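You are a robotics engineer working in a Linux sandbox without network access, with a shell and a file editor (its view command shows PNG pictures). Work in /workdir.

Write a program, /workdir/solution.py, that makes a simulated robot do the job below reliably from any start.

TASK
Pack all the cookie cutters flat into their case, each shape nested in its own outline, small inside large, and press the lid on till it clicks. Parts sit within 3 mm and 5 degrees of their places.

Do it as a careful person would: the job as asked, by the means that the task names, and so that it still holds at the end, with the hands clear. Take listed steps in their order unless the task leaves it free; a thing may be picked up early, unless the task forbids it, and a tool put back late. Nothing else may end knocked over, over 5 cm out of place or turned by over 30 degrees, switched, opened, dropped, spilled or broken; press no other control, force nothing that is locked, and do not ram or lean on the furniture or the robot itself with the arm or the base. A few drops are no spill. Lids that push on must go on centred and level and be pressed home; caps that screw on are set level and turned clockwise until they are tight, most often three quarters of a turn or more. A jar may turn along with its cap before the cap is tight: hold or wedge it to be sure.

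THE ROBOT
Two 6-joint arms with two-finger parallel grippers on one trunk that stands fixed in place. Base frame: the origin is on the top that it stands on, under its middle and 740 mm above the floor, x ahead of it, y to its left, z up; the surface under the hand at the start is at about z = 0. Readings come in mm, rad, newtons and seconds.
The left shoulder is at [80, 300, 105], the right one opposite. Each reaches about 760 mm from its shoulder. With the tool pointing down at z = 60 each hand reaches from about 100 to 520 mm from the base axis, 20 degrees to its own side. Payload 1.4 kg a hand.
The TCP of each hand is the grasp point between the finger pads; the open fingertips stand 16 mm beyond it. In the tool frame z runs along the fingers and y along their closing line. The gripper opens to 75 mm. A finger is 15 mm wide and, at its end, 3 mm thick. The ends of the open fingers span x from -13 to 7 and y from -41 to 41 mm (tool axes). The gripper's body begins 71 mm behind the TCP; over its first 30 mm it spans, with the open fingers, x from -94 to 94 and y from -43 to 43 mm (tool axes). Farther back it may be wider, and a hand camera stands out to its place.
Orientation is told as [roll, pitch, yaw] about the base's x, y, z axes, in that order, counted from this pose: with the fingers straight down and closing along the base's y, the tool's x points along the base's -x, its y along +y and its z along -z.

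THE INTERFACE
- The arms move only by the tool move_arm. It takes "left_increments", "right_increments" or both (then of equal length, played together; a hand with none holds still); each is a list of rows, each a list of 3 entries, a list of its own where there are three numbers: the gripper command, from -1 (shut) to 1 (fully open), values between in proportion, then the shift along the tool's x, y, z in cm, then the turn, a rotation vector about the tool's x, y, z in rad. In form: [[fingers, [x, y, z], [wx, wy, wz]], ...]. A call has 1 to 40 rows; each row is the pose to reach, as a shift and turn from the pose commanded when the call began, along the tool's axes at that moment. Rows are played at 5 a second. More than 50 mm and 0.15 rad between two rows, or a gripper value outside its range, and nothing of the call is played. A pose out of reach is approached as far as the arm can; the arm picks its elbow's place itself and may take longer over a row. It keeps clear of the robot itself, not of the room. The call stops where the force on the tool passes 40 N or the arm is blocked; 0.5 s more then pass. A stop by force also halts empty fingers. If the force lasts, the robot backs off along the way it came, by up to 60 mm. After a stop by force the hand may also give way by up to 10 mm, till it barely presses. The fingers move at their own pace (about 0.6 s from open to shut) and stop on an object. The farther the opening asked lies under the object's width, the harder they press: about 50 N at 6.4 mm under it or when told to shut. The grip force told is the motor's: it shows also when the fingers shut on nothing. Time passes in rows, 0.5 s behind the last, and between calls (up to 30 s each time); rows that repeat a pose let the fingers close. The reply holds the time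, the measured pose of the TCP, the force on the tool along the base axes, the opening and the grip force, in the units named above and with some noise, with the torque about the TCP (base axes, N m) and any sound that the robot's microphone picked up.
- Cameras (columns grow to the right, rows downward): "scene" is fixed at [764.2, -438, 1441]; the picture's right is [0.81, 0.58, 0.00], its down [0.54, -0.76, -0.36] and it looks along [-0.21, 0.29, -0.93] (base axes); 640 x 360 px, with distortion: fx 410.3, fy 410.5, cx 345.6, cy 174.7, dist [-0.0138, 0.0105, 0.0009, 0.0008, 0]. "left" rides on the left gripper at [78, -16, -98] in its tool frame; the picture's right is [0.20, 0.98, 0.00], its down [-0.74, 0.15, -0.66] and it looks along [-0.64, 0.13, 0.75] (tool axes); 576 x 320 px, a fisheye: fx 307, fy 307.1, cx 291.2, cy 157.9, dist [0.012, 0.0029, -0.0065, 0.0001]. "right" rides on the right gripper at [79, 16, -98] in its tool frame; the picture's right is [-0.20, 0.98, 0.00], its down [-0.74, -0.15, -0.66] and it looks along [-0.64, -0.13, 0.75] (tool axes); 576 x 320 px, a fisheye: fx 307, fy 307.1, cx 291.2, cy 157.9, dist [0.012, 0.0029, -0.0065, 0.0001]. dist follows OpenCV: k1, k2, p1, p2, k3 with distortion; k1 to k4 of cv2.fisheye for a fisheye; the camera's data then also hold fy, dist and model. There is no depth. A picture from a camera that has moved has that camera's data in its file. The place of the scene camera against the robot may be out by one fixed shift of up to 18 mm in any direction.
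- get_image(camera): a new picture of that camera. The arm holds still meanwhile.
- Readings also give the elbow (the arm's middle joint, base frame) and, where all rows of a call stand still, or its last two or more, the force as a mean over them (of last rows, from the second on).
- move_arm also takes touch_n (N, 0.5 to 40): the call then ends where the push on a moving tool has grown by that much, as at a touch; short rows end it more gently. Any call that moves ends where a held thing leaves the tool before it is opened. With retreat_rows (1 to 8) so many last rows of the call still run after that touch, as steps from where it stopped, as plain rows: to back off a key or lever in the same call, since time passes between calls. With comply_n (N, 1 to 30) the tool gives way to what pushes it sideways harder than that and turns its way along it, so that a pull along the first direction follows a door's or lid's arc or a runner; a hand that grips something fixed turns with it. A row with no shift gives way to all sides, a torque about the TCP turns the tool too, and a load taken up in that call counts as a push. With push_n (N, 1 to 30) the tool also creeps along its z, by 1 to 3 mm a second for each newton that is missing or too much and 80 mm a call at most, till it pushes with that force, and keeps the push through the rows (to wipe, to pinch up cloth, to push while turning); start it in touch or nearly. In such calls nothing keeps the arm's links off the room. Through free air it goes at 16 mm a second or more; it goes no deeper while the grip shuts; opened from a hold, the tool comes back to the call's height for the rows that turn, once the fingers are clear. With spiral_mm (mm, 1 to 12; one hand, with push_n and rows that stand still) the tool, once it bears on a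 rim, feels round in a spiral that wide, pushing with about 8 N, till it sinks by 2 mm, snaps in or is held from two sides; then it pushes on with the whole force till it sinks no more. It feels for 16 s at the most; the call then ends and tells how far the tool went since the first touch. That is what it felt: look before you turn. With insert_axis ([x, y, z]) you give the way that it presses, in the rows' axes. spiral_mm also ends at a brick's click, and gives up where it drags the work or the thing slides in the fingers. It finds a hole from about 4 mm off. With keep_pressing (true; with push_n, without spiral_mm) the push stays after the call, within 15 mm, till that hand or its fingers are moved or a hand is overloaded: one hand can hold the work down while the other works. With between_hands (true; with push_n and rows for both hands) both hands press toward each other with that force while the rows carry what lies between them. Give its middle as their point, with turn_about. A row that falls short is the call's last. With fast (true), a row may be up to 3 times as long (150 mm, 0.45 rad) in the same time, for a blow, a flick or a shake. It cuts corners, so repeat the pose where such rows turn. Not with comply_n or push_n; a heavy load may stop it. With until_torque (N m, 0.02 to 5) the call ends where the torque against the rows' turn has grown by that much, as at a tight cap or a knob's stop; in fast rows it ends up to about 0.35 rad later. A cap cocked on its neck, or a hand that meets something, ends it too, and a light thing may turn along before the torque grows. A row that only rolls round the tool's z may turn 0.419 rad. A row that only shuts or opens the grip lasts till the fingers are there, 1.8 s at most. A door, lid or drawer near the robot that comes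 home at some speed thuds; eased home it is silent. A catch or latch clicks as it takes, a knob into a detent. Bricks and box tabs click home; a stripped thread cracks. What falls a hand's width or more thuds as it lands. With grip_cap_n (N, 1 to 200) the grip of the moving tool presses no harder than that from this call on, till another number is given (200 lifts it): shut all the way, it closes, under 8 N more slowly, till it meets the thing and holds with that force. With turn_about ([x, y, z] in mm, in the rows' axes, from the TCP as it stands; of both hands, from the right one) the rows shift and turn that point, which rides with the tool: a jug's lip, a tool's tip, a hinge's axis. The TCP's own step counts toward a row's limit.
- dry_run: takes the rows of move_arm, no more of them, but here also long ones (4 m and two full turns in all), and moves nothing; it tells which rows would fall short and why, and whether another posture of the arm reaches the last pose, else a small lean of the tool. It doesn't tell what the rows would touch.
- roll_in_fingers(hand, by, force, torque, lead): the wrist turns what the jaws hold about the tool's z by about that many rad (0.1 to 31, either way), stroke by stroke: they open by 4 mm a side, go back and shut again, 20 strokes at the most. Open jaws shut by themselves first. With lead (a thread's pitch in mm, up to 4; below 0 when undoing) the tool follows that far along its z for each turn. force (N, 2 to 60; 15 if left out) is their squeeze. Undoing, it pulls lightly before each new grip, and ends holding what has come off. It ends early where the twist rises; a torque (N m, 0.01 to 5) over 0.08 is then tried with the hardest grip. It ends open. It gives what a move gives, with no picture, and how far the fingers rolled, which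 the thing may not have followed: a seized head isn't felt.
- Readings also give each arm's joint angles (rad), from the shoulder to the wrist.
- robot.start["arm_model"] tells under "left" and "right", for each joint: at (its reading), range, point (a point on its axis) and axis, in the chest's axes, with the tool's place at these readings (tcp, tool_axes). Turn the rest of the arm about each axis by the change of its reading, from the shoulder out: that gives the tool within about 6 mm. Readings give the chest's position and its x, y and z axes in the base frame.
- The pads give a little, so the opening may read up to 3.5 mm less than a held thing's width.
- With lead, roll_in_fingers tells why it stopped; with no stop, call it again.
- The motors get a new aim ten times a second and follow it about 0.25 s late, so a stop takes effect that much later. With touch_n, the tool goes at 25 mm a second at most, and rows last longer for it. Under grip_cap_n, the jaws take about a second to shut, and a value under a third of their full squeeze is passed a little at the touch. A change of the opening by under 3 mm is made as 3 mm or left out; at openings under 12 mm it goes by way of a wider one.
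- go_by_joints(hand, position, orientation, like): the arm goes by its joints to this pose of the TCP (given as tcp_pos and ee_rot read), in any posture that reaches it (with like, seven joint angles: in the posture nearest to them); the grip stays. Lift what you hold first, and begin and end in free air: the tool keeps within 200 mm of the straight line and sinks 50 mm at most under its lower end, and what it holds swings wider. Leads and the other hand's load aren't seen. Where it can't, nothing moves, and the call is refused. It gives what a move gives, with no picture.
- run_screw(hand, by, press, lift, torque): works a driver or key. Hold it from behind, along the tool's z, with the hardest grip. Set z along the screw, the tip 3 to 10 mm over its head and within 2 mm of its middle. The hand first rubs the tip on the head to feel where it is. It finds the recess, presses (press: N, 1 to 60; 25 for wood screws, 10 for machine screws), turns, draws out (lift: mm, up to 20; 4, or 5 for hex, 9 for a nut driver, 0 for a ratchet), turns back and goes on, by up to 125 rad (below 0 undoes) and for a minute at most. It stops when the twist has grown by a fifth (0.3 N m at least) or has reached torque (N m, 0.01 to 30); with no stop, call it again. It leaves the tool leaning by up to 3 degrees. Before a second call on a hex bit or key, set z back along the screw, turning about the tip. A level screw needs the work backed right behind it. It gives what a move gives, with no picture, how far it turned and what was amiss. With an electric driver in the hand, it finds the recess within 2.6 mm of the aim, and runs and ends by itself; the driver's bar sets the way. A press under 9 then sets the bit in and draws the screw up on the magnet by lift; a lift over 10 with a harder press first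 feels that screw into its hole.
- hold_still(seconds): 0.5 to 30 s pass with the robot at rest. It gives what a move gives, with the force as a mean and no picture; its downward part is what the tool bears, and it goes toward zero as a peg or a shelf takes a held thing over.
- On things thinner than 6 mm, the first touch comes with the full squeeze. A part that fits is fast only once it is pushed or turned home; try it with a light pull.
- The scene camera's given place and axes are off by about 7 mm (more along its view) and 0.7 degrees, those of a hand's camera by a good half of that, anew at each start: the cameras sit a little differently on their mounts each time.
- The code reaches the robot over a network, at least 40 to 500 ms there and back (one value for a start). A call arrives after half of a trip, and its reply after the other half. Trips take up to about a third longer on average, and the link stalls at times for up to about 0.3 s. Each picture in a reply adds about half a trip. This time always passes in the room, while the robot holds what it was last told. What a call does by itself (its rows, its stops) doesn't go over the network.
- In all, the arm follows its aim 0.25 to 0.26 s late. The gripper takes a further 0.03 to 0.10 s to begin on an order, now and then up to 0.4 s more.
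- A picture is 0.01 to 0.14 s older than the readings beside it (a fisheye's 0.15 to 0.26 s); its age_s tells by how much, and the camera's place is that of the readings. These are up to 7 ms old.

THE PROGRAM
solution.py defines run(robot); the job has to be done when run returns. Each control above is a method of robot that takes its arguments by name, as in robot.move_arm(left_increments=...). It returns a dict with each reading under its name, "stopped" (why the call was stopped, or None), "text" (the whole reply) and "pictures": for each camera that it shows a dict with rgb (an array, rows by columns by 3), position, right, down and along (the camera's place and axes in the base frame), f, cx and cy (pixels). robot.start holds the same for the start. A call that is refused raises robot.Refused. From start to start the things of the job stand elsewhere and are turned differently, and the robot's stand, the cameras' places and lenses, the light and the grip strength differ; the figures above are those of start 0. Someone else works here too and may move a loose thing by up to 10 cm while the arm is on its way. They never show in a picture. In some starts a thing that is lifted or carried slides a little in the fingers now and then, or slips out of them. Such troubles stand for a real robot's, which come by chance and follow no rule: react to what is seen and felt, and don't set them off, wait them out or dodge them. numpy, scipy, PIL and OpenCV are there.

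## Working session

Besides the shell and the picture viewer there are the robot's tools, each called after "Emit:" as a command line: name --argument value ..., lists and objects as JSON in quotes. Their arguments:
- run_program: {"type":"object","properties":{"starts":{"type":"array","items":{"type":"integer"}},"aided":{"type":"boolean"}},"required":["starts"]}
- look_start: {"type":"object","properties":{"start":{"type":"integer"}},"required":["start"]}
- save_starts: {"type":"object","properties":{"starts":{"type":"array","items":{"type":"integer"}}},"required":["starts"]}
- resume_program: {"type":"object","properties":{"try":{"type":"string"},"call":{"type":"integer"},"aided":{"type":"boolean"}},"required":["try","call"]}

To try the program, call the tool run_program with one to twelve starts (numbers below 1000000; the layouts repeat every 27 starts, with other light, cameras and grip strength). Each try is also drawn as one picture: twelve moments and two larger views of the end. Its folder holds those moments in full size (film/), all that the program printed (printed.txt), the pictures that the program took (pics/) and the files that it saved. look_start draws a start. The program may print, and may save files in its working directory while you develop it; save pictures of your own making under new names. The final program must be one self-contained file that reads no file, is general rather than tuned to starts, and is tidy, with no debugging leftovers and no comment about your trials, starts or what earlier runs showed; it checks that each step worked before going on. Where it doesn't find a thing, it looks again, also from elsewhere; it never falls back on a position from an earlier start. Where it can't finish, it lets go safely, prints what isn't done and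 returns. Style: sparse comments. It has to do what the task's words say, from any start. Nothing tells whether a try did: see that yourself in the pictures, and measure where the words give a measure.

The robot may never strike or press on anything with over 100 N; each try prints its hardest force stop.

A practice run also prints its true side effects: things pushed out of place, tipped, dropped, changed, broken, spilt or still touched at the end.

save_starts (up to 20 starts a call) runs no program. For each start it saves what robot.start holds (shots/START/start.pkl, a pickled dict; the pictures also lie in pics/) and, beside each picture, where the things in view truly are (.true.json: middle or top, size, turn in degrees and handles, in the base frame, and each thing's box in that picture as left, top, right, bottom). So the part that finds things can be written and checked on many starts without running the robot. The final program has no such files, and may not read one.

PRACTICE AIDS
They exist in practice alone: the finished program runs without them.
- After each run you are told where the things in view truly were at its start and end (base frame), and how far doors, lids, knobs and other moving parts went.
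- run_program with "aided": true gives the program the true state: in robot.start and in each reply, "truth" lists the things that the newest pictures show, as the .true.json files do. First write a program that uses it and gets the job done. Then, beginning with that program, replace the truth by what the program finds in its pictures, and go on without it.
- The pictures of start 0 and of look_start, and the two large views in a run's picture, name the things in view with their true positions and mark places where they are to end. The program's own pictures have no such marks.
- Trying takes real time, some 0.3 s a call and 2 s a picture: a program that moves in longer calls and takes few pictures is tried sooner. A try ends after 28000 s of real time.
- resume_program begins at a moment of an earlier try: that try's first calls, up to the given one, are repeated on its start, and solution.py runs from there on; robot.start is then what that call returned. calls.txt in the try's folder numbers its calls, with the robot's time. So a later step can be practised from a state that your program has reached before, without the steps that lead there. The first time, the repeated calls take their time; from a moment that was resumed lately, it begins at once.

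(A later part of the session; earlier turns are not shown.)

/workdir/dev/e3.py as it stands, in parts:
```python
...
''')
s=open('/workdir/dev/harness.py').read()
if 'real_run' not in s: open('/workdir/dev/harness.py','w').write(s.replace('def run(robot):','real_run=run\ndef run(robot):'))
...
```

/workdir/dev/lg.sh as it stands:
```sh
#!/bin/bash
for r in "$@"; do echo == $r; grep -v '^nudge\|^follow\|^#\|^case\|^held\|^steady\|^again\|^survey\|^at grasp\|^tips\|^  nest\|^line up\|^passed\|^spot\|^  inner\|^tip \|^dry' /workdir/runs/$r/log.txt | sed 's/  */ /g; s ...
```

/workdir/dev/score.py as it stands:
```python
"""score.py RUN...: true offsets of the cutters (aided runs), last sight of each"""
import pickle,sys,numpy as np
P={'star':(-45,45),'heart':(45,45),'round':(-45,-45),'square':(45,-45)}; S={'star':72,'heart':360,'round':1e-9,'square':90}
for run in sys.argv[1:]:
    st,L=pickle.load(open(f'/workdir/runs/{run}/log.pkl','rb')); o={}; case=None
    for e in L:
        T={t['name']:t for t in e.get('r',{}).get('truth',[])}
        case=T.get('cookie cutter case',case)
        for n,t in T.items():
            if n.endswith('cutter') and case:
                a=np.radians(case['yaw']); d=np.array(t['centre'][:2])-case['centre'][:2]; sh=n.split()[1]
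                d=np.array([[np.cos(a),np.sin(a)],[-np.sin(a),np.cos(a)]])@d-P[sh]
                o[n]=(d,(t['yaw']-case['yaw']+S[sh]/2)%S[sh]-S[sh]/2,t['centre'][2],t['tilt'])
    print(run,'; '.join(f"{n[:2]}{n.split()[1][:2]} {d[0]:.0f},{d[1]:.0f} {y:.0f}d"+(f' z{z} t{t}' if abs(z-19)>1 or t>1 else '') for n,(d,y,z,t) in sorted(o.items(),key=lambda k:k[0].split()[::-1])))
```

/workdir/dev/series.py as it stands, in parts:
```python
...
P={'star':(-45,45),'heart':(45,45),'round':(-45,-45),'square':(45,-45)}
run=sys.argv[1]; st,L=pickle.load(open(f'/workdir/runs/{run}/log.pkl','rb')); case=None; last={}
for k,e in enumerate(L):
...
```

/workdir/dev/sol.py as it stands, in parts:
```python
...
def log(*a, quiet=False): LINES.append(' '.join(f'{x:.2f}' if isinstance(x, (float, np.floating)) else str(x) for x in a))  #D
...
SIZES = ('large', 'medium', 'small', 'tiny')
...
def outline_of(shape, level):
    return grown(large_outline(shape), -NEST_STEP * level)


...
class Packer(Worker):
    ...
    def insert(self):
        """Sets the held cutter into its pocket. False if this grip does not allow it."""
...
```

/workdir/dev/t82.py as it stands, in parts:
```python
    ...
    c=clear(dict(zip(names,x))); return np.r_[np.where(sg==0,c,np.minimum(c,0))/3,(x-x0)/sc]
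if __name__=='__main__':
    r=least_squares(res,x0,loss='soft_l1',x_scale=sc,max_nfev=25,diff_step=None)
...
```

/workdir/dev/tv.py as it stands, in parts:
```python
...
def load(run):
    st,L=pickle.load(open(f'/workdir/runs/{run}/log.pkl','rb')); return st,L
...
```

Emit:
run_program --starts '[59,60,69,75,36,40,43,45,46,47,50,52]' --aided true

```text
start 59: the program ran to its end; ended at 831 s after 721 calls; force stops 0; side effects: none; picture: runs/041_start59/film.png
truly, at the start (base frame, mm): large star cutter middle [104.0, 96.0, 11.0], turned -38.0 degrees; medium star cutter middle [197.0, 108.0, 11.0], turned -48.0 degrees; small star cutter middle [428.0, 202.0, 11.0], turned -29.0 degrees; large heart cutter middle [293.0, -328.0, 11.0], turned 124.0 degrees; medium heart cutter middle [220.0, 12.0, 11.0], turned 4.0 degrees; small heart cutter middle [535.0, -23.0, 11.0], turned -62.0 degrees; large round cutter middle [380.0, -513.0, 11.0], turned 33.0 degrees; medium round cutter middle [214.0, -285.0, 11.0], turned -39.0 degrees; small round cutter middle [544.0, -289.0, 11.0], turned -28.0 degrees; tiny round cutter middle [146.0, -239.0, 11.0], turned -107.0 degrees; large square cutter middle [598.0, -428.0, 11.0], turned -106.0 degrees; medium square cutter middle [60.0, -142.0, 11.0], turned 44.0 degrees; small square cutter middle [457.0, 77.0, 11.0], turned 118.0 degrees; cutter case lid middle [721.0, -90.0, 21.0], turned 75.0 degrees; cookie cutter case middle [368.0, -127.0, 18.0], turned -45.0 degrees
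truly, at the end (base frame, mm): small star cutter middle [370.0, -62.0, 19.0], turned -45.0 degrees; small heart cutter middle [433.0, -126.0, 19.0], turned -45.0 degrees; small square cutter middle [369.0, -190.0, 19.0], turned 45.0 degrees; cutter case lid middle [368.0, -127.0, 48.0], turned 45.0 degrees; cookie cutter case middle [368.0, -127.0, 18.0], turned -45.0 degrees
The cutters are packed and the lid has clicked shut.
calls 721 real 1427

start 60: the program ran to its end; ended at 2599 s after 1601 calls; force stops 0; side effects: none; picture: runs/041_start60/film.png
truly, at the start (base frame, mm): large star cutter middle [73.0, -132.0, 11.0], turned 39.0 degrees; medium star cutter middle [333.0, -105.0, 11.0], turned -92.0 degrees; small star cutter middle [485.0, 115.0, 11.0], turned -56.0 degrees; large heart cutter middle [614.0, -233.0, 11.0], turned -57.0 degrees; medium heart cutter middle [257.0, 14.0, 11.0], turned 72.0 degrees; small heart cutter middle [517.0, -244.0, 11.0], turned 140.0 degrees; large round cutter middle [803.0, -160.0, 11.0], turned 114.0 degrees; medium round cutter middle [422.0, -275.0, 11.0], turned 130.0 degrees; small round cutter middle [741.0, -325.0, 11.0], turned 137.0 degrees; tiny round cutter middle [257.0, -59.0, 11.0], turned -163.0 degrees; large square cutter middle [489.0, 215.0, 11.0], turned 108.0 degrees; medium square cutter middle [334.0, -383.0, 11.0], turned -94.0 degrees; small square cutter middle [255.0, 188.0, 11.0], turned 112.0 degrees; cutter case lid middle [793.0, 60.0, 21.0], turned 30.0 degrees; cookie cutter case middle [500.0, -80.0, 18.0], turned 0.0 degrees
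truly, at the end (base frame, mm): large star cutter middle [453.0, -38.0, 19.0], turned 145.0 degrees; medium star cutter middle [455.0, -32.0, 19.0], turned 1.0 degrees; small star cutter middle [454.0, -34.0, 19.0], turned 72.0 degrees; large heart cutter middle [544.0, -35.0, 19.0], turned -1.0 degrees; medium heart cutter middle [545.0, -35.0, 19.0], turned 0.0 degrees; small heart cutter middle [546.0, -33.0, 19.0], turned 1.0 degrees; large round cutter middle [455.0, -125.0, 19.0], turned 145.0 degrees; medium round cutter middle [455.0, -125.0, 19.0], turned -101.0 degrees; small round cutter middle [456.0, -125.0, 19.0], turned -166.0 degrees; tiny round cutter middle [457.0, -124.0, 19.0], turned 18.0 degrees; large square cutter middle [545.0, -125.0, 19.0], turned 90.0 degrees; medium square cutter middle [545.0, -124.0, 19.0], turned 180.0 degrees; small square cutter middle [547.0, -125.0, 19.0], turned 0.0 degrees; cutter case lid middle [803.0, 56.0, 21.0], turned 30.0 degrees; cookie cutter case middle [500.0, -80.0, 18.0], turned 0.0 degrees
Trying again: the small star cutter is not where it was.
Trying again: row 3 steps farther than a row can; nothing moved.
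Trying again: the lid is not where it was.
Trying again: the fingers missed the lid.
Trying again: the fingers missed the lid.
Trying again: the fingers missed the lid.
Trying again: the fingers missed the lid.
Trying again: the fingers missed the lid.
Trying again: the fingers missed the lid.
~~~~~~~~^^^^^^^^^^^^^^^^
  File "solution.py", line 2363, in f
    if len(LOG)>LIMIT: raise RuntimeError('call limit')
                       ^^^^^^^^^^^^^^^^^^^^^^^^^^^^^^^^
RuntimeError: call limit

calls 1601 real 3147

start 69: the program ran to its end; ended at 2462 s after 1601 calls; force stops 0; side effects: cc lid is still touched; picture: runs/041_start69/film.png
truly, at the start (base frame, mm): large star cutter middle [547.0, -532.0, 11.0], turned 31.0 degrees; medium star cutter middle [315.0, -512.0, 11.0], turned 141.0 degrees; small star cutter middle [333.0, -126.0, 11.0], turned -75.0 degrees; large heart cutter middle [109.0, -92.0, 11.0], turned -140.0 degrees; medium heart cutter middle [647.0, -440.0, 11.0], turned -88.0 degrees; small heart cutter middle [130.0, -206.0, 11.0], turned 59.0 degrees; large round cutter middle [101.0, 117.0, 11.0], turned -3.0 degrees; medium round cutter middle [395.0, -390.0, 11.0], turned -76.0 degrees; small round cutter middle [206.0, -487.0, 11.0], turned -4.0 degrees; tiny round cutter middle [534.0, -390.0, 11.0], turned -166.0 degrees; large square cutter middle [224.0, -76.0, 11.0], turned -24.0 degrees; medium square cutter middle [395.0, -181.0, 11.0], turned -111.0 degrees; small square cutter middle [382.0, -550.0, 11.0], turned -7.0 degrees; cutter case lid middle [-120.0, -189.0, 21.0], turned -111.0 degrees; cookie cutter case middle [269.0, -297.0, 18.0], turned 135.0 degrees
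truly, at the end (base frame, mm): cutter case lid middle [272.0, -296.0, 61.0], turned -45.0 degrees; cookie cutter case middle [269.0, -297.0, 18.0], turned 135.0 degrees
Trying again: the arm was stopped.
Trying again: the tiny round cutter is not on its seat.
Trying again: the large heart cutter does not go in.
Trying again: the medium heart cutter does not show in its pocket.
Trying again: the medium heart cutter does not show in its pocket.
Trying again: the small heart cutter is not on its seat.
Trying again: the large heart cutter does not go in.
Trying again: the large heart cutter does not go in.
Trying again: the small heart cutter is not on its seat.
Trying again: there is no clear way to the case.
Trying again: there is no clear way to the case.
Trying again: there is no clear way to the case.
Trying again: there is no clear way to the case.
Trying again: there is no clear way to the case.
^^^^^^^^^^^^^^^^^^^^^^^^
  File "solution.py", line 2363, in f
    if len(LOG)>LIMIT: raise RuntimeError('call limit')
                       ^^^^^^^^^^^^^^^^^^^^^^^^^^^^^^^^
RuntimeError: call limit

calls 1601 real 4522

start 75: the program ran to its end; ended at 1198 s after 889 calls; force stops 0; side effects: none; picture: runs/041_start75/film.png
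truly, at the start (base frame, mm): large star cutter middle [298.0, 212.0, 11.0], turned -75.0 degrees; medium star cutter middle [420.0, 6.0, 11.0], turned -90.0 degrees; small star cutter middle [473.0, -436.0, 11.0], turned 91.0 degrees; large heart cutter middle [423.0, -524.0, 11.0], turned -107.0 degrees; medium heart cutter middle [318.0, 23.0, 11.0], turned -150.0 degrees; small heart cutter middle [778.0, -365.0, 11.0], turned 75.0 degrees; large round cutter middle [708.0, -479.0, 11.0], turned -151.0 degrees; medium round cutter middle [272.0, -316.0, 11.0], turned 56.0 degrees; small round cutter middle [792.0, -263.0, 11.0], turned -28.0 degrees; tiny round cutter middle [60.0, -114.0, 11.0], turned 62.0 degrees; large square cutter middle [625.0, -396.0, 11.0], turned -24.0 degrees; medium square cutter middle [209.0, 106.0, 11.0], turned 25.0 degrees; small square cutter middle [281.0, -89.0, 11.0], turned -92.0 degrees; cutter case lid middle [700.0, -99.0, 21.0], turned -119.0 degrees; cookie cutter case middle [438.0, -198.0, 18.0], turned -45.0 degrees
truly, at the end (base frame, mm): large star cutter middle [437.0, -137.0, 19.0], turned 171.0 degrees; medium star cutter middle [441.0, -134.0, 19.0], turned -117.0 degrees; medium heart cutter middle [503.0, -197.0, 19.0], turned -44.0 degrees; small heart cutter middle [504.0, -197.0, 19.0], turned -45.0 degrees; small round cutter middle [374.0, -197.0, 19.0], turned -76.0 degrees; cutter case lid middle [438.0, -198.0, 48.0], turned 135.0 degrees; cookie cutter case middle [438.0, -198.0, 18.0], turned -45.0 degrees
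Trying again: the fingers did not get down beside the large round cutter.
Trying again: the fingers did not get down beside the large round cutter.
Trying again: the lid is out of reach.
Trying again: the lid is out of reach.
Trying again: the lid is out of reach.
Trying again: the lid is out of reach.
Trying again: the lid is out of reach.
The cutters are packed and the lid has clicked shut.
calls 889 real 1927

start 36: the program ran to its end; ended at 936 s after 782 calls; force stops 0; side effects: none; picture: runs/041_start36/film.png
truly, at the start (base frame, mm): large star cutter middle [321.0, 134.0, 11.0], turned 132.0 degrees; medium star cutter middle [534.0, -68.0, 11.0], turned -42.0 degrees; small star cutter middle [456.0, 47.0, 11.0], turned -157.0 degrees; large heart cutter middle [627.0, -295.0, 11.0], turned 97.0 degrees; medium heart cutter middle [230.0, 87.0, 11.0], turned -33.0 degrees; small heart cutter middle [619.0, -426.0, 11.0], turned 91.0 degrees; large round cutter middle [257.0, -387.0, 11.0], turned 57.0 degrees; medium round cutter middle [291.0, -57.0, 11.0], turned 53.0 degrees; small round cutter middle [656.0, -57.0, 11.0], turned 11.0 degrees; tiny round cutter middle [179.0, -18.0, 11.0], turned -69.0 degrees; large square cutter middle [227.0, -286.0, 11.0], turned -104.0 degrees; medium square cutter middle [240.0, -116.0, 11.0], turned -95.0 degrees; small square cutter middle [101.0, 101.0, 11.0], turned -162.0 degrees; cutter case lid middle [789.0, -202.0, 21.0], turned -37.0 degrees; cookie cutter case middle [403.0, -163.0, 18.0], turned -45.0 degrees
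truly, at the end (base frame, mm): large star cutter middle [400.0, -99.0, 19.0], turned 99.0 degrees; medium star cutter middle [405.0, -97.0, 19.0], turned -45.0 degrees; small star cutter middle [401.0, -99.0, 19.0], turned 98.0 degrees; small round cutter middle [340.0, -162.0, 19.0], turned -18.0 degrees; cutter case lid middle [403.0, -163.0, 48.0], turned -45.0 degrees; cookie cutter case middle [403.0, -163.0, 18.0], turned -45.0 degrees
Trying again: the tiny round cutter does not show in the fingers.
The cutters are packed and the lid has clicked shut.
calls 782 real 1715

start 40: the program ran to its end; ended at 1227 s after 826 calls; force stops 0; side effects: none; picture: runs/041_start40/film.png
truly, at the start (base frame, mm): large star cutter middle [197.0, 226.0, 11.0], turned 176.0 degrees; medium star cutter middle [499.0, -10.0, 11.0], turned -79.0 degrees; large heart cutter middle [267.0, -295.0, 11.0], turned -162.0 degrees; medium heart cutter middle [366.0, 164.0, 11.0], turned -48.0 degrees; small heart cutter middle [583.0, -330.0, 11.0], turned 68.0 degrees; large round cutter middle [510.0, -459.0, 11.0], turned -122.0 degrees; medium round cutter middle [451.0, -340.0, 11.0], turned 87.0 degrees; small round cutter middle [653.0, -384.0, 11.0], turned 73.0 degrees; tiny round cutter middle [294.0, 76.0, 11.0], turned -62.0 degrees; large square cutter middle [537.0, 117.0, 11.0], turned 145.0 degrees; medium square cutter middle [192.0, -83.0, 11.0], turned -131.0 degrees; small square cutter middle [168.0, 78.0, 11.0], turned -151.0 degrees; cutter case lid middle [694.0, -154.0, 21.0], turned -58.0 degrees; cookie cutter case middle [368.0, -127.0, 18.0], turned -45.0 degrees
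truly, at the end (base frame, mm): large star cutter middle [370.0, -66.0, 19.0], turned -118.0 degrees; medium star cutter middle [370.0, -62.0, 19.0], turned -45.0 degrees; medium heart cutter middle [433.0, -127.0, 19.0], turned -45.0 degrees; tiny round cutter middle [305.0, -126.0, 19.0], turned -105.0 degrees; large square cutter middle [369.0, -190.0, 19.0], turned 45.0 degrees; cutter case lid middle [368.0, -127.0, 48.0], turned -45.0 degrees; cookie cutter case middle [368.0, -127.0, 18.0], turned -45.0 degrees
Trying again: the small round cutter is not where it was.
Trying again: the small round cutter is not where it was.
Trying again: the fingers did not get down beside the lid.
The cutters are packed and the lid has clicked shut.
calls 826 real 1962

start 43: the program ran to its end; ended at 1141 s after 879 calls; force stops 0; side effects: none; picture: runs/041_start43/film.png
truly, at the start (base frame, mm): large star cutter middle [361.0, -55.0, 11.0], turned 118.0 degrees; medium star cutter middle [258.0, -135.0, 11.0], turned 152.0 degrees; small star cutter middle [363.0, -340.0, 11.0], turned 90.0 degrees; large heart cutter middle [661.0, -414.0, 11.0], turned -77.0 degrees; medium heart cutter middle [436.0, 43.0, 11.0], turned 54.0 degrees; small heart cutter middle [550.0, -427.0, 11.0], turned -89.0 degrees; large round cutter middle [548.0, -644.0, 11.0], turned 132.0 degrees; medium round cutter middle [273.0, -280.0, 11.0], turned 132.0 degrees; small round cutter middle [444.0, -564.0, 11.0], turned -172.0 degrees; tiny round cutter middle [472.0, 118.0, 11.0], turned 47.0 degrees; large square cutter middle [415.0, -391.0, 11.0], turned -64.0 degrees; medium square cutter middle [114.0, -65.0, 11.0], turned -83.0 degrees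; small square cutter middle [221.0, 85.0, 11.0], turned -24.0 degrees; cutter case lid middle [761.0, -124.0, 21.0], turned -64.0 degrees; cookie cutter case middle [438.0, -198.0, 18.0], turned -45.0 degrees
truly, at the end (base frame, mm): large star cutter middle [440.0, -132.0, 19.0], turned -46.0 degrees; medium heart cutter middle [502.0, -198.0, 19.0], turned -46.0 degrees; tiny round cutter middle [375.0, -198.0, 19.0], turned -5.0 degrees; cutter case lid middle [439.0, -198.0, 48.0], turned -135.0 degrees; cookie cutter case middle [439.0, -198.0, 18.0], turned -45.0 degrees
Trying again: the arm was stopped.
The lid has slipped out of the fingers.
The cutters are packed and the lid has clicked shut.
calls 879 real 1813

start 45: the program ran to its end; ended at 773 s after 667 calls; force stops 0; side effects: none; picture: runs/041_start45/film.png
truly, at the start (base frame, mm): large star cutter middle [231.0, 137.0, 11.0], turned 44.0 degrees; medium star cutter middle [278.0, -13.0, 11.0], turned -159.0 degrees; small star cutter middle [176.0, -198.0, 11.0], turned -86.0 degrees; large heart cutter middle [472.0, -417.0, 11.0], turned -52.0 degrees; medium heart cutter middle [195.0, -97.0, 11.0], turned 177.0 degrees; small heart cutter middle [345.0, -386.0, 11.0], turned 53.0 degrees; large round cutter middle [398.0, -620.0, 11.0], turned -126.0 degrees; medium round cutter middle [531.0, -85.0, 11.0], turned 167.0 degrees; small round cutter middle [642.0, -481.0, 11.0], turned 45.0 degrees; tiny round cutter middle [105.0, 20.0, 11.0], turned 124.0 degrees; large square cutter middle [526.0, -490.0, 11.0], turned 63.0 degrees; medium square cutter middle [242.0, -342.0, 11.0], turned 175.0 degrees; small square cutter middle [407.0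, -18.0, 11.0], turned -28.0 degrees; cutter case lid middle [733.0, -230.0, 21.0], turned -120.0 degrees; cookie cutter case middle [403.0, -233.0, 18.0], turned -45.0 degrees
truly, at the end (base frame, mm): large star cutter middle [402.0, -172.0, 19.0], turned 170.0 degrees; medium round cutter middle [340.0, -233.0, 19.0], turned -150.0 degrees; small square cutter middle [403.0, -296.0, 19.0], turned -46.0 degrees; cutter case lid middle [403.0, -233.0, 48.0], turned -135.0 degrees
The cutters are packed and the lid has clicked shut.
calls 667 real 1414

start 46: the program ran to its end; ended at 836 s after 727 calls; force stops 0; side effects: none; picture: runs/041_start46/film.png
truly, at the start (base frame, mm): large star cutter middle [340.0, 56.0, 11.0], turned 60.0 degrees; medium star cutter middle [474.0, 26.0, 11.0], turned -96.0 degrees; small star cutter middle [210.0, -12.0, 11.0], turned 170.0 degrees; large heart cutter middle [277.0, -318.0, 11.0], turned -135.0 degrees; medium heart cutter middle [194.0, 195.0, 11.0], turned -22.0 degrees; small heart cutter middle [377.0, -399.0, 11.0], turned -112.0 degrees; large round cutter middle [527.0, -457.0, 11.0], turned -2.0 degrees; medium round cutter middle [70.0, -103.0, 11.0], turned 85.0 degrees; small round cutter middle [441.0, -291.0, 11.0], turned 57.0 degrees; tiny round cutter middle [89.0, 97.0, 11.0], turned 27.0 degrees; large square cutter middle [512.0, -340.0, 11.0], turned 36.0 degrees; medium square cutter middle [135.0, -161.0, 11.0], turned 70.0 degrees; small square cutter middle [552.0, -23.0, 11.0], turned -9.0 degrees; cutter case lid middle [706.0, -102.0, 21.0], turned -140.0 degrees; cookie cutter case middle [368.0, -127.0, 18.0], turned -45.0 degrees
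truly, at the end (base frame, mm): large star cutter middle [365.0, -64.0, 19.0], turned 99.0 degrees; medium star cutter middle [371.0, -65.0, 19.0], turned -117.0 degrees; small square cutter middle [369.0, -190.0, 19.0], turned -135.0 degrees; cutter case lid middle [368.0, -127.0, 48.0], turned -135.0 degrees; cookie cutter case middle [368.0, -127.0, 18.0], turned -45.0 degrees
Trying again: the fingers did not get down beside the small square cutter.
The cutters are packed and the lid has clicked shut.
calls 727 real 1483

start 47: the program ran to its end; ended at 1009 s after 818 calls; force stops 0; side effects: none; picture: runs/041_start47/film.png
truly, at the start (base frame, mm): large star cutter middle [229.0, 43.0, 11.0], turned 162.0 degrees; medium star cutter middle [117.0, 21.0, 11.0], turned 176.0 degrees; small star cutter middle [267.0, -35.0, 11.0], turned -5.0 degrees; large heart cutter middle [561.0, -373.0, 11.0], turned 142.0 degrees; medium heart cutter middle [119.0, 194.0, 11.0], turned 179.0 degrees; small heart cutter middle [426.0, -412.0, 11.0], turned -119.0 degrees; large round cutter middle [623.0, -486.0, 11.0], turned 6.0 degrees; medium round cutter middle [143.0, -152.0, 11.0], turned -138.0 degrees; small round cutter middle [356.0, -376.0, 11.0], turned 76.0 degrees; tiny round cutter middle [255.0, 186.0, 11.0], turned 103.0 degrees; large square cutter middle [210.0, -301.0, 11.0], turned -173.0 degrees; medium square cutter middle [315.0, 137.0, 11.0], turned 106.0 degrees; small square cutter middle [470.0, 99.0, 11.0], turned -5.0 degrees; cutter case lid middle [668.0, -44.0, 21.0], turned 7.0 degrees; cookie cutter case middle [368.0, -127.0, 18.0], turned -45.0 degrees
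truly, at the end (base frame, mm): tiny round cutter middle [306.0, -126.0, 19.0], turned 68.0 degrees; medium square cutter middle [368.0, -191.0, 19.0], turned 45.0 degrees; small square cutter middle [369.0, -191.0, 19.0], turned -45.0 degrees; cutter case lid middle [368.0, -127.0, 48.0], turned -45.0 degrees; cookie cutter case middle [368.0, -127.0, 18.0], turned -45.0 degrees
Trying again: the large round cutter sits too badly in the fingers.
Trying again: the tiny round cutter is not on its seat.
The cutters are packed and the lid has clicked shut.
calls 818 real 1780

start 50: the program ran to its end; ended at 901 s after 754 calls; force stops 0; side effects: none; picture: runs/041_start50/film.png
truly, at the start (base frame, mm): large star cutter middle [177.0, 65.0, 11.0], turned 7.0 degrees; medium star cutter middle [204.0, -61.0, 11.0], turned 83.0 degrees; small star cutter middle [214.0, -148.0, 11.0], turned 144.0 degrees; large heart cutter middle [540.0, -544.0, 11.0], turned 43.0 degrees; medium heart cutter middle [274.0, 13.0, 11.0], turned 59.0 degrees; small heart cutter middle [269.0, -303.0, 11.0], turned -57.0 degrees; large round cutter middle [352.0, -370.0, 11.0], turned 169.0 degrees; medium round cutter middle [471.0, 6.0, 11.0], turned 111.0 degrees; small round cutter middle [653.0, -450.0, 11.0], turned 0.0 degrees; tiny round cutter middle [94.0, -45.0, 11.0], turned -60.0 degrees; large square cutter middle [483.0, -462.0, 11.0], turned 106.0 degrees; medium square cutter middle [316.0, -91.0, 11.0], turned 94.0 degrees; small square cutter middle [267.0, 137.0, 11.0], turned -169.0 degrees; cutter case lid middle [756.0, -276.0, 21.0], turned -28.0 degrees; cookie cutter case middle [438.0, -198.0, 18.0], turned -45.0 degrees
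truly, at the end (base frame, mm): medium heart cutter middle [503.0, -197.0, 19.0], turned -44.0 degrees; medium round cutter middle [375.0, -197.0, 19.0], turned 63.0 degrees; small square cutter middle [439.0, -261.0, 19.0], turned 135.0 degrees; cutter case lid middle [438.0, -198.0, 48.0], turned -45.0 degrees; cookie cutter case middle [438.0, -198.0, 18.0], turned -45.0 degrees
The cutters are packed and the lid has clicked shut.
calls 754 real 1600

start 52: the program ran to its end; ended at 1086 s after 784 calls; force stops 0; side effects: none; picture: runs/041_start52/film.png
truly, at the start (base frame, mm): large star cutter middle [169.0, 221.0, 11.0], turned -61.0 degrees; medium star cutter middle [460.0, 205.0, 11.0], turned 67.0 degrees; small star cutter middle [265.0, -248.0, 11.0], turned 66.0 degrees; large heart cutter middle [487.0, -303.0, 11.0], turned 59.0 degrees; medium heart cutter middle [386.0, 104.0, 11.0], turned -82.0 degrees; small heart cutter middle [183.0, -138.0, 11.0], turned -25.0 degrees; large round cutter middle [414.0, -377.0, 11.0], turned -128.0 degrees; medium round cutter middle [103.0, -7.0, 11.0], turned -138.0 degrees; small round cutter middle [558.0, -461.0, 11.0], turned 39.0 degrees; tiny round cutter middle [312.0, 145.0, 11.0], turned 52.0 degrees; large square cutter middle [258.0, 11.0, 11.0], turned -17.0 degrees; medium square cutter middle [455.0, -3.0, 11.0], turned -121.0 degrees; small square cutter middle [502.0, 81.0, 11.0], turned -151.0 degrees; cutter case lid middle [759.0, -208.0, 21.0], turned 85.0 degrees; cookie cutter case middle [368.0, -127.0, 18.0], turned -45.0 degrees
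truly, at the end (base frame, mm): medium star cutter middle [370.0, -64.0, 19.0], turned -116.0 degrees; medium heart cutter middle [432.0, -126.0, 19.0], turned -45.0 degrees; tiny round cutter middle [305.0, -126.0, 19.0], turned -169.0 degrees; medium square cutter middle [368.0, -191.0, 19.0], turned 45.0 degrees; small square cutter middle [369.0, -191.0, 19.0], turned 135.0 degrees; cutter case lid middle [368.0, -127.0, 48.0], turned 45.0 degrees; cookie cutter case middle [368.0, -127.0, 18.0], turned -45.0 degrees
Trying again: the arm was stopped.
The cutters are packed and the lid has clicked shut.
calls 784 real 1775
```

```bash
cd /workdir; cp -r src src_bak_041; python3 dev/score.py $(cd runs; ls -d 041_*); grep -h SHIFT runs/041_*/log.txt; echo; dev/lg.sh 041_start60 | awk '/^lid|TROUBLE|take lid|^pick lid|glide|dragged/' | head -70
```

```text
041_start36 lahe 0,0 1d; mehe 0,0 0d; smhe 0,2 1d; laro -1,-1 -0d; mero -1,-1 -0d; smro -0,1 -0d; tiro 0,2 0d; lasq 0,-0 0d; mesq -0,0 0d; smsq -0,0 0d; last -2,-2 0d; mest -0,3 0d; smst -2,-1 -1d
041_start40 lahe 0,-1 0d; mehe 1,1 0d; smhe 0,2 0d; laro -1,-1 -0d; mero -1,-1 -0d; smro -0,-0 -0d; tiro -0,1 0d; lasq 0,1 0d; mesq 0,1 0d; smsq 0,1 0d; last 3,-0 -1d; mest 0,2 0d; smst 3,2 3d
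041_start43 lahe -1,-1 0d; mehe -0,-0 -1d; smhe -0,1 0d; laro -1,-1 -0d; mero -1,-1 -0d; smro -1,0 -0d; tiro -0,-0 -0d; lasq -0,-1 0d; mesq 1,0 0d; smsq 0,-0 0d; last -1,2 -1d; mest -3,2 0d; smst 1,2 0d
041_start45 lahe 0,-1 0d; mehe 1,1 0d; smhe 1,2 0d; laro -0,-0 0d; mero 0,0 0d; smro 2,2 -0d; tiro 1,1 -0d; lasq -0,-1 0d; mesq 1,0 0d; smsq -0,0 -1d; last 1,-3 -1d; mest -1,-2 -1d; smst 2,2 -1d
041_start46 lahe 0,-1 0d; mehe 0,0 -1d; smhe 1,2 0d; laro -1,-1 0d; mero -2,-0 -0d; smro -2,1 -0d; tiro -0,1 -0d; lasq 0,-0 0d; mesq 0,-0 0d; smsq 0,1 0d; last -2,-3 0d; mest 3,1 0d; smst -2,-1 0d
041_start47 lahe 0,-1 1d; mehe 0,0 0d; smhe 1,2 0d; laro -0,-2 -0d; mero 0,-1 -0d; smro 0,0 -0d; tiro 0,2 -0d; lasq -2,-1 0d; mesq 0,-0 0d; smsq 1,0 0d; last 3,-0 0d; mest 2,1 0d; smst -2,2 0d
041_start50 lahe 0,0 0d; mehe 0,2 1d; smhe 0,3 1d; laro -0,-0 -0d; mero -0,1 -0d; smro -0,1 0d; tiro -0,1 0d; lasq 0,-0 0d; mesq 1,0 0d; smsq 0,1 0d; last 3,2 0d; mest 2,1 0d; smst -0,3 0d
041_start52 lahe -1,-1 0d; mehe -0,1 0d; smhe 1,2 0d; laro -1,0 -0d; mero -0,-0 -0d; smro -0,1 -0d; tiro -0,1 0d; lasq 0,-0 0d; mesq 0,-0 0d; smsq 1,0 0d; last -0,3 1d; mest 2,1 1d; smst -2,2 1d
041_start59 lahe 0,-1 0d; mehe 1,1 0d; smhe 0,2 0d; laro -1,-1 -0d; mero -2,-2 0d; smro -0,-0 -0d; tiro 0,0 -0d; lasq -1,-0 -1d; mesq -0,0 0d; smsq 0,1 0d; last 0,2 0d; mest 3,2 0d; smst 0,2 0d
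041_start60 lahe -1,0 -1d; mehe 0,0 0d; smhe 1,2 1d; laro 0,0 -0d; mero 0,0 0d; smro 1,0 0d; tiro 2,1 -0d; lasq 0,0 0d; mesq 0,1 0d; smsq 2,0 0d; last -2,-3 1d; mest 0,3 1d; smst -1,1 0d
041_start69 lahe -1,0 -1d; mehe -1,0 -1d; smhe -3,2 0d; laro 0,0 0d; mero 0,0 0d; smro -1,-1 0d; tiro -2,-2 0d; lasq 0,-2 0d; mesq 1,-1 0d; smsq 0,-2 -1d; last -2,-2 -1d; mest 2,1 -1d; smst -3,-1 -1d
041_start75 lahe 0,-1 0d; mehe 0,2 1d; smhe 1,2 0d; laro -0,1 0d; mero -1,0 -0d; smro -1,0 0d; tiro 0,2 -0d; lasq 0,-0 0d; mesq 2,1 0d; smsq 1,0 0d; last 1,-3 0d; mest 2,2 0d; smst -0,3 0d
SHIFT [-18.6   7. ] 0.74 [-3.6 16. ]
SHIFT [  9.7 -25.4] 0.80 [  9.7 -25.4]
SHIFT [ -8.7 -11.9] 0.71 [  9.3 -14.9]
SHIFT [-11.5   9.1] 0.89 [-14.5  18.1]
SHIFT [-11.3   4.9] 0.74 [-11.3   1.9]
SHIFT [15.8 -8.7] 0.84 [18.8 -2.7]
SHIFT [ 6.9 -8.9] 0.87 [12.9 -2.9]
SHIFT [  5.7 -20.9] 0.79 [17.7 -2.9]
SHIFT [ 17.5 -53.4] 0.78 [ 23.5 -38.4]
SHIFT [ -0.9 -13.7] 0.63 [-12.9 -16.7]
SHIFT [15.3  4.7] 0.57 [ 22.9 -11. ]
SHIFT [-14.5  -4.4] 0.56 [ -6.6 -18.4]
SHIFT [14.8  7.8] 0.57 [23.2 -7.5]
SHIFT [-14.   -7.6] 0.56 [ -5.9 -21.1]
SHIFT [16.6  8.1] 0.56 [25.7 -7. ]
SHIFT [-16.5  -7.6] 0.56 [ -8.9 -23.7]
SHIFT [16.5  8.9] 0.57 [25.6 -5.8]
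SHIFT [-16.2  -9. ] 0.56 [ -8.6 -23.8]
SHIFT [17.8  9.3] 0.57 [27.3 -5.5]
SHIFT [-17.5  -9. ] 0.56 [-11.2 -23.5]
SHIFT [17.8 10.3] 0.56 [24.6 -4.2]
SHIFT [-17.5 -10.3] 0.56 [-10.9 -26.4]
SHIFT [18.  11.4] 0.56 [25.1 -3.1]
SHIFT [-17.7 -11.8] 0.57 [-10.7 -26.9]
SHIFT [18.4 12.4] 0.57 [25.7 -2.5]
SHIFT [-18.1 -12.6] 0.56 [-10.4 -27. ]
SHIFT [18.6 13.7] 0.57 [26.2 -1.4]
SHIFT [-18.3 -13.4] 0.56 [-10.1 -26.8]
SHIFT [-9.7 11. ] 0.85 [-9.7 11. ]
SHIFT [ -9.1 -15. ] 0.81 [-6.1 -6. ]

TROUBLE the small star cutter is not where it was
TROUBLE row 3 steps farther than a row can; nothing moved
lid 0.90 175 [-6.1 10.6 -7.6 15.9 -1. 0.4]
lid 0.90 148 [-3.6 4. -7.2 23.2 -2.2 -0.2]
pick lid [809. 60.8 -0.9] cost 5.11 q [-342.8 1203.2 984.4 -317.6 91.6 1612.7] tilt 1.32 26
lid 0.81 72 [-1.4 -1.3 0.1 -4.6 3.9 -3.3]
lid 0.55 69 [ 6.9 -32.1 38.2 18.6 -16.7 531.3]
TROUBLE the lid is not where it was
lid 0.90 177 [ 2.1 -4.2 -6.3 11.3 -6. -10.1]
lid 0.89 144 [-4. 6.2 -3.9 15.7 -0.4 12.2]
pick lid [808.8 62.7 -0.7] cost 4.66 q [-342.3 1205. 983.3 -317.3 90.5 1610.6] tilt 1.32 26
lid 0.81 81 [-1.8 -1.7 1.2 -4.7 3.5 -3.6]
lid 0.72 68 [-4.4 5. 2.4 21.3 2.7 -0. ]
glide [ 0.7 -1.7 0.5] 0.96
glide [-1.2 -0.7 -6.8] 0.87
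glide [ 0.7 -1. 1. ] 0.80
glide [ 0.8 0.7 -0.6] 0.68
take lid 15 0.00 [ 0.4 -1. 2.5]
TROUBLE the fingers missed the lid
lid 0.99 152 [ 11. -4.9 -4.7 -3.3 -4.4 -14.4]
lid 0.89 151 [-2.2 -1.1 -3.7 10.3 -2.2 25.6]
pick lid [817.2 61.6 -0.6] cost 8.62 q [-341.3 1200.4 989.8 -318.2 94. 1612.9] tilt 1.32 26
lid 0.80 59 [-2. -0.8 0.9 -7.3 7.5 -7.4]
lid 0.71 63 [-4.4 4.5 6.7 57.8 2.3 3.3]
glide [ 1.2 2.7 -3.8] 0.98
glide [ 0.8 -0.1 -1. ] 0.91
glide [-1.1 -2.1 -0.7] 0.80
glide [-1.1 -2.6 1. ] 0.68
lid 0.89 180 [ 7.2 -7.7 -8. 8.2 -8.2 -14.4]
lid 0.90 147 [-3.1 7. -2.7 11.5 -0.9 17.2]
pick lid [815.6 63.7 -0.5] cost 7.73 q [-341.8 1205.8 932.5 -226.7 91. 1615.6] tilt 1.28 26
lid 0.77 63 [-2.3 -1.6 0.3 -6.6 3.5 -5.4]
lid 0.69 66 [-6. 4.8 2.9 19.3 3.3 -1.1]
glide [ 0.3 -0.7 -0.9] 0.93
glide [-0.2 0.5 -2.7] 0.84
glide [-0.2 -0.5 1.2] 0.74
glide [ 0.5 -0.8 -2.1] 0.62
take lid 15 0.00 [-0.2 0.8 1.2]
TROUBLE the fingers missed the lid
lid 0.89 177 [ 10. -8.8 -6.6 4. -9.4 -12.3]
lid 0.90 145 [-3.1 8. -2.3 8. -1.6 18.1]
pick lid [817. 64.9 -0.5] cost 8.01 q [-341.6 1208.5 925.9 -221.2 92.8 1616.2] tilt 1.28 26
lid 0.79 65 [-1.7 -1. 1. -7.5 4.5 -4.1]
lid 0.79 63 [-3.5 2. 1.3 10.1 0.8 1.1]
glide [-0.4 -0.2 -2.2] 0.88
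glide [-0.3 0.3 -2.9] 0.79
glide [-0.2 -0.5 -0.5] 0.68
glide [ 1.5 -0.4 0.2] 0.55
take lid 15 0.00 [-0.3 0.1 2.8]
TROUBLE the fingers missed the lid
lid 0.88 176 [ 8.7 -10.5 -5.8 1.8 -9.6 -13.4]
lid 0.90 146 [-2.6 7.9 -1.9 8.7 -2.1 16.6]
pick lid [820.2 65.4 -0.4] cost 9.68 q [-340.6 1203.7 935.7 -226.8 93.4 1616.4] tilt 1.28 26
lid 0.79 70 [-2.4 -1.3 0.4 -7.6 5.3 -4.8]
lid 0.75 70 [-1.8 0.8 0.5 2.5 0.1 1.2]
glide [ -0.5 -0.9 -10.3] 0.88
glide [-0.1 -1. -0.7] 0.78
glide [ 1.3 0.6 -0.4] 0.68
glide [ 0.3 0.6 -1.8] 0.51
take lid 15 0.70 [ 0.4 -0.5 4.4]
TROUBLE the fingers missed the lid
lid 0.90 181 [ 5.8 -7.9 -5. 0.8 -9.7 -14.2]
lid 0.91 150 [-3. 8.9 -1.5 9.9 -2.8 15.5]
pick lid [820.7 66.2 -0.3] cost 9.69 q [-342.1 1205.5 932.6 -226.3 92.4 1614.2] tilt 1.28 26
lid 0.80 76 [-1.7 -0.8 1.3 -4.9 2.6 -3.8]
lid 0.76 55 [-1.9 0.5 -0.1 4.2 -0.1 1.2]
glide [-1.1 -0.2 -2.7] 0.85
glide [ 0.5 -0.4 -0.5] 0.77
glide [ 0.8 0.2 -0.6] 0.66
glide [ 0.9 -0.2 0.1] 0.49
```

```bash
cd /workdir && cat > dev/score.py <<'EOF'
"""score.py RUN...: true offsets of the cutters (aided runs), last sight of each; bbox offsets taken out"""
import pickle,sys,numpy as np
sys.path.insert(0,'/workdir/dev')
from sol import outline_of,SIZES
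P={'star':(-45,45),'heart':(45,45),'round':(-45,-45),'square':(45,-45)}; S={'star':72,'heart':360,'round':1e-9,'square':90}
def mid(sh,l):
    p=outline_of(sh,l); return (p.max(0)+p.min(0))/2
def R(a): a=np.radians(a); return np.array([[np.cos(a),-np.sin(a)],[np.sin(a),np.cos(a)]])
def offset(n,t,case):
    sh=n.split()[1]; l=SIZES.index(n.split()[0])
    d=R(-case['yaw'])@(np.array(t['centre'][:2])-case['centre'][:2])-P[sh]-R(t['yaw']-case['yaw'])@mid(sh,l)
    return d,(t['yaw']-case['yaw']+S[sh]/2)%S[sh]-S[sh]/2,t['centre'][2],t['tilt']
if __name__=='__main__':
  for run in sys.argv[1:]:
    st,L=pickle.load(open(f'/workdir/runs/{run}/log.pkl','rb')); o={}; case=None
    for e in L:
        T={t['name']:t for t in e.get('r',{}).get('truth',[])}
        case=T.get('cookie cutter case',case)
        for n,t in T.items():
            if n.endswith('cutter') and case: o[n]=offset(n,t,case)
    print(run,'; '.join(f"{n[:2]}{n.split()[1][:2]} {np.hypot(*d):.1f}"+(f' {y:.0f}d' if abs(y)>1.5 else '')+(f' z{z} t{t}' if abs(z-19)>1 or t>1 else '') for n,(d,y,z,t) in sorted(o.items(),key=lambda k:k[0].split()[::-1])))
EOF
python3 dev/score.py $(cd runs; ls -d 041_*); cat dev/series.py dev/pics.py; grep -n "take lid" -B16 runs/041_start60/log.txt | grep "#\|take lid" | head -8
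```

```text
041_start36 lahe 0.4; mehe 0.5; smhe 0.4; laro 1.4; mero 1.4; smro 1.2; tiro 1.9; lasq 0.4; mesq 0.6; smsq 0.6; last 0.8; mest 0.7; smst 0.6
041_start40 lahe 1.1; mehe 1.0; smhe 0.4; laro 1.4; mero 1.4; smro 0.4; tiro 1.2; lasq 1.2; mesq 1.2; smsq 1.2; last 1.4; mest 0.5; smst 1.3 3d
041_start43 lahe 1.6; mehe 1.2; smhe 0.6; laro 1.4; mero 1.4; smro 1.1; tiro 0.4; lasq 1.1; mesq 1.1; smsq 0.4; last 1.2; mest 1.2; smst 1.3
041_start45 lahe 1.1; mehe 1.0; smhe 1.4; laro 0.4; mero 0.6; smro 2.6; tiro 1.6; lasq 1.1; mesq 1.1; smsq 0.6; last 0.6; mest 0.5; smst 1.8
041_start46 lahe 1.1; mehe 0.5; smhe 1.4; laro 1.4; mero 1.7; smro 2.0; tiro 1.2; lasq 0.4; mesq 0.4; smsq 1.2; last 0.2; mest 1.0; smst 0.7
041_start47 lahe 1.1; mehe 0.5; smhe 1.4; laro 1.7; mero 1.1; smro 0.6; tiro 1.9; lasq 2.1; mesq 0.4; smsq 1.1; last 1.4; mest 0.5; smst 1.1
041_start50 lahe 0.4; mehe 1.1; smhe 1.8; laro 0.4; mero 1.2; smro 1.2; tiro 1.2; lasq 0.4; mesq 1.1; smsq 1.2; last 1.5; mest 3.0; smst 2.9
041_start52 lahe 1.6; mehe 0.6; smhe 1.4; laro 1.1; mero 0.4; smro 1.2; tiro 1.2; lasq 0.4; mesq 0.4; smsq 1.1; last 0.2; mest 0.5; smst 1.6
041_start59 lahe 1.1; mehe 1.0; smhe 0.4; laro 1.4; mero 2.4; smro 0.4; tiro 0.6; lasq 1.2; mesq 0.6; smsq 1.2; last 0.8; mest 0.9; smst 0.7
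041_start60 lahe 1.0; mehe 0.6; smhe 1.2; laro 0.0; mero 0.0; smro 1.0; tiro 2.2; lasq 0.0; mesq 1.0; smsq 2.0; last 0.6; mest 0.5; smst 0.9
041_start69 lahe 1.2; mehe 1.2; smhe 2.6; laro 0.6; mero 0.6; smro 1.4; tiro 2.4; lasq 1.7; mesq 1.4; smsq 1.7; last 0.8; mest 0.5; smst 2.2
041_start75 lahe 1.1; mehe 1.1; smhe 1.4; laro 1.2; mero 1.1; smro 1.1; tiro 1.9; lasq 0.4; mesq 2.0; smsq 1.1; last 0.6; mest 1.7; smst 1.2
import pickle,sys,numpy as np
P={'star':(-45,45),'heart':(45,45),'round':(-45,-45),'square':(45,-45)}
run=sys.argv[1]; st,L=pickle.load(open(f'/workdir/runs/{run}/log.pkl','rb')); case=None; last={}
for k,e in enumerate(L):
    T={t['name']:t for t in e.get('r',{}).get('truth',[])}
    case=T.get('cookie cutter case',case); out=[]
    if case and np.abs(np.r_[case['centre'],case['yaw']]-last.get('case',0)).max()>1.5: last['case']=np.r_[case['centre'],case['yaw']]; out.append(f'case {last["case"]}')
    for n,t in T.items():
        if n.endswith('cutter') and case and sys.argv[2] in n:
            a=np.radians(case['yaw']); d=np.array(t['centre'][:2])-case['centre'][:2]; sh=n.split()[1]
            d=np.array([[np.cos(a),np.sin(a)],[-np.sin(a),np.cos(a)]])@d-P[sh]
            if np.linalg.norm(d)<8 and t['centre'][2]<21 and np.abs(d-last.get(n,99)).max()>.9: last[n]=d; out.append(f'{n[:-7]} {d.round(1)}')
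    if out: print(k+1,e['call'],'; '.join(out))
print(len(L))
"""pics.py RUN out n1 n2 ...: contact sheet of the pictures of those calls, with truth of a name"""
import pickle,sys,cv2,numpy as np
run,out=sys.argv[1:3]; ns=[int(a) for a in sys.argv[3:] if a.isdigit()]; name=[a for a in sys.argv[3:] if not a.isdigit()]
st,L=pickle.load(open(f'/workdir/runs/{run}/log.pkl','rb')); ims=[]
for n in ns:
    r=L[n-1]['r']
    for c,p in r['pictures'].items():
        im=cv2.imdecode(p['rgb'],1)[...,::-1].copy(); im=cv2.resize(im,(576,320))
        cv2.putText(im,str(n),(5,20),0,.7,(255,255,255),2); ims.append(im)
    for t in r.get('truth',[]):
        if name and name[0] in t['name']: print(n,t['name'],t['centre'],t['yaw'],t['tilt'])
while len(ims)%2: ims.append(ims[0]*0)
cv2.imwrite(out,np.vstack([np.hstack(ims[k:k+2]) for k in range(0,len(ims),2)]))
1613-#998 left
1629:take lid 15 0.00 [ 0.4 -1.   2.5]
1787-#1150 left
1803:take lid 15 0.00 [-0.2  0.8  1.2]
1876-#1228 left
1891:take lid 15 0.00 [-0.3  0.1  2.8]
1964-#1306 left
1980:take lid 15 0.70 [ 0.4 -0.5  4.4]
```

```bash
cd /workdir && sed -n 1590,1632p runs/041_start60/log.txt | cut -c1-150 | grep -v "^tip\|^follow"; python3 dev/pics.py 041_start60 /tmp/a.png 988 995 998 1150 lid; python3 - <<'EOF'
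import pickle
st,L=pickle.load(open('/workdir/runs/041_start60/log.pkl','rb')); last=None
for n,e in enumerate(L):
    for t in e.get('r',{}).get('truth',[]):
        if 'lid' in t['name'] and (t['centre'],t['yaw'])!=last: last=(t['centre'],t['yaw']); print(n+1,last,t['tilt'])
EOF
```

```text
case 0.74 196 [ 0.1  0.2  0.7 -4.3  1.6  1.7]
#983 scene
survey 0 0 2 [-10.5   4.2]
SHIFT [14.8  7.8] 0.57 [23.2 -7.5]
#984 scene
survey 0 0 2 [ 4.3 12. ]
#988 scene
survey 0 0 2 [ 4.3 12. ]
#992 left
lid 0.89 144 [-4.   6.2 -3.9 15.7 -0.4 12.2]
pick lid [808.8  62.7  -0.7] cost 4.66 q [-342.3 1205.   983.3 -317.3   90.5 1610.6] tilt 1.32 26
#996 left
lid 0.81 81 [-1.8 -1.7  1.2 -4.7  3.5 -3.6]
#998 left
lid 0.72 68 [-4.4  5.   2.4 21.3  2.7 -0. ]
nudge [  0.  -17.4   0.   21.5   0.  -14. ] [  0.6 -42.2  37.2  14.8  -1.1 -16.8] [ 0. 29.  0. 10.  0. 15.]
nudge [ 0.   0.   0.   5.2 18.5 18.1] [ 0.3 -1.6 21.2 -2.7 19.1 16.6] [ 0.  0.  0. 15. 13. 15.]
glide [ 0.7 -1.7  0.5] 0.96
glide [-1.2 -0.7 -6.8] 0.87
glide [ 0.7 -1.   1. ] 0.80
glide [ 0.8  0.7 -0.6] 0.68
at grasp [ -0.5  -0.8   1.  -14.9 -12.1   0.9]
at grasp [ -0.5  -0.8   1.  -14.9 -12.1   0.9]
take lid 15 0.00 [ 0.4 -1.   2.5]
TROUBLE the fingers missed the lid
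988 cutter case lid [793.0, 60.0, 21.0] 30.0 0
995 cutter case lid [793.0, 60.0, 21.0] 30.0 0
998 cutter case lid [793.0, 60.0, 21.0] 30.0 0
1150 cutter case lid [798.0, 58.0, 21.0] 30.0 0
1 ([793.0, 60.0, 21.0], 30.0) 0
1005 ([800.0, 58.0, 21.0], 30.0) 0
1007 ([799.0, 58.0, 21.0], 30.0) 0
1083 ([798.0, 58.0, 21.0], 30.0) 0
1235 ([801.0, 57.0, 21.0], 30.0) 0
1314 ([802.0, 57.0, 21.0], 30.0) 0
1546 ([803.0, 56.0, 21.0], 30.0) 0
```

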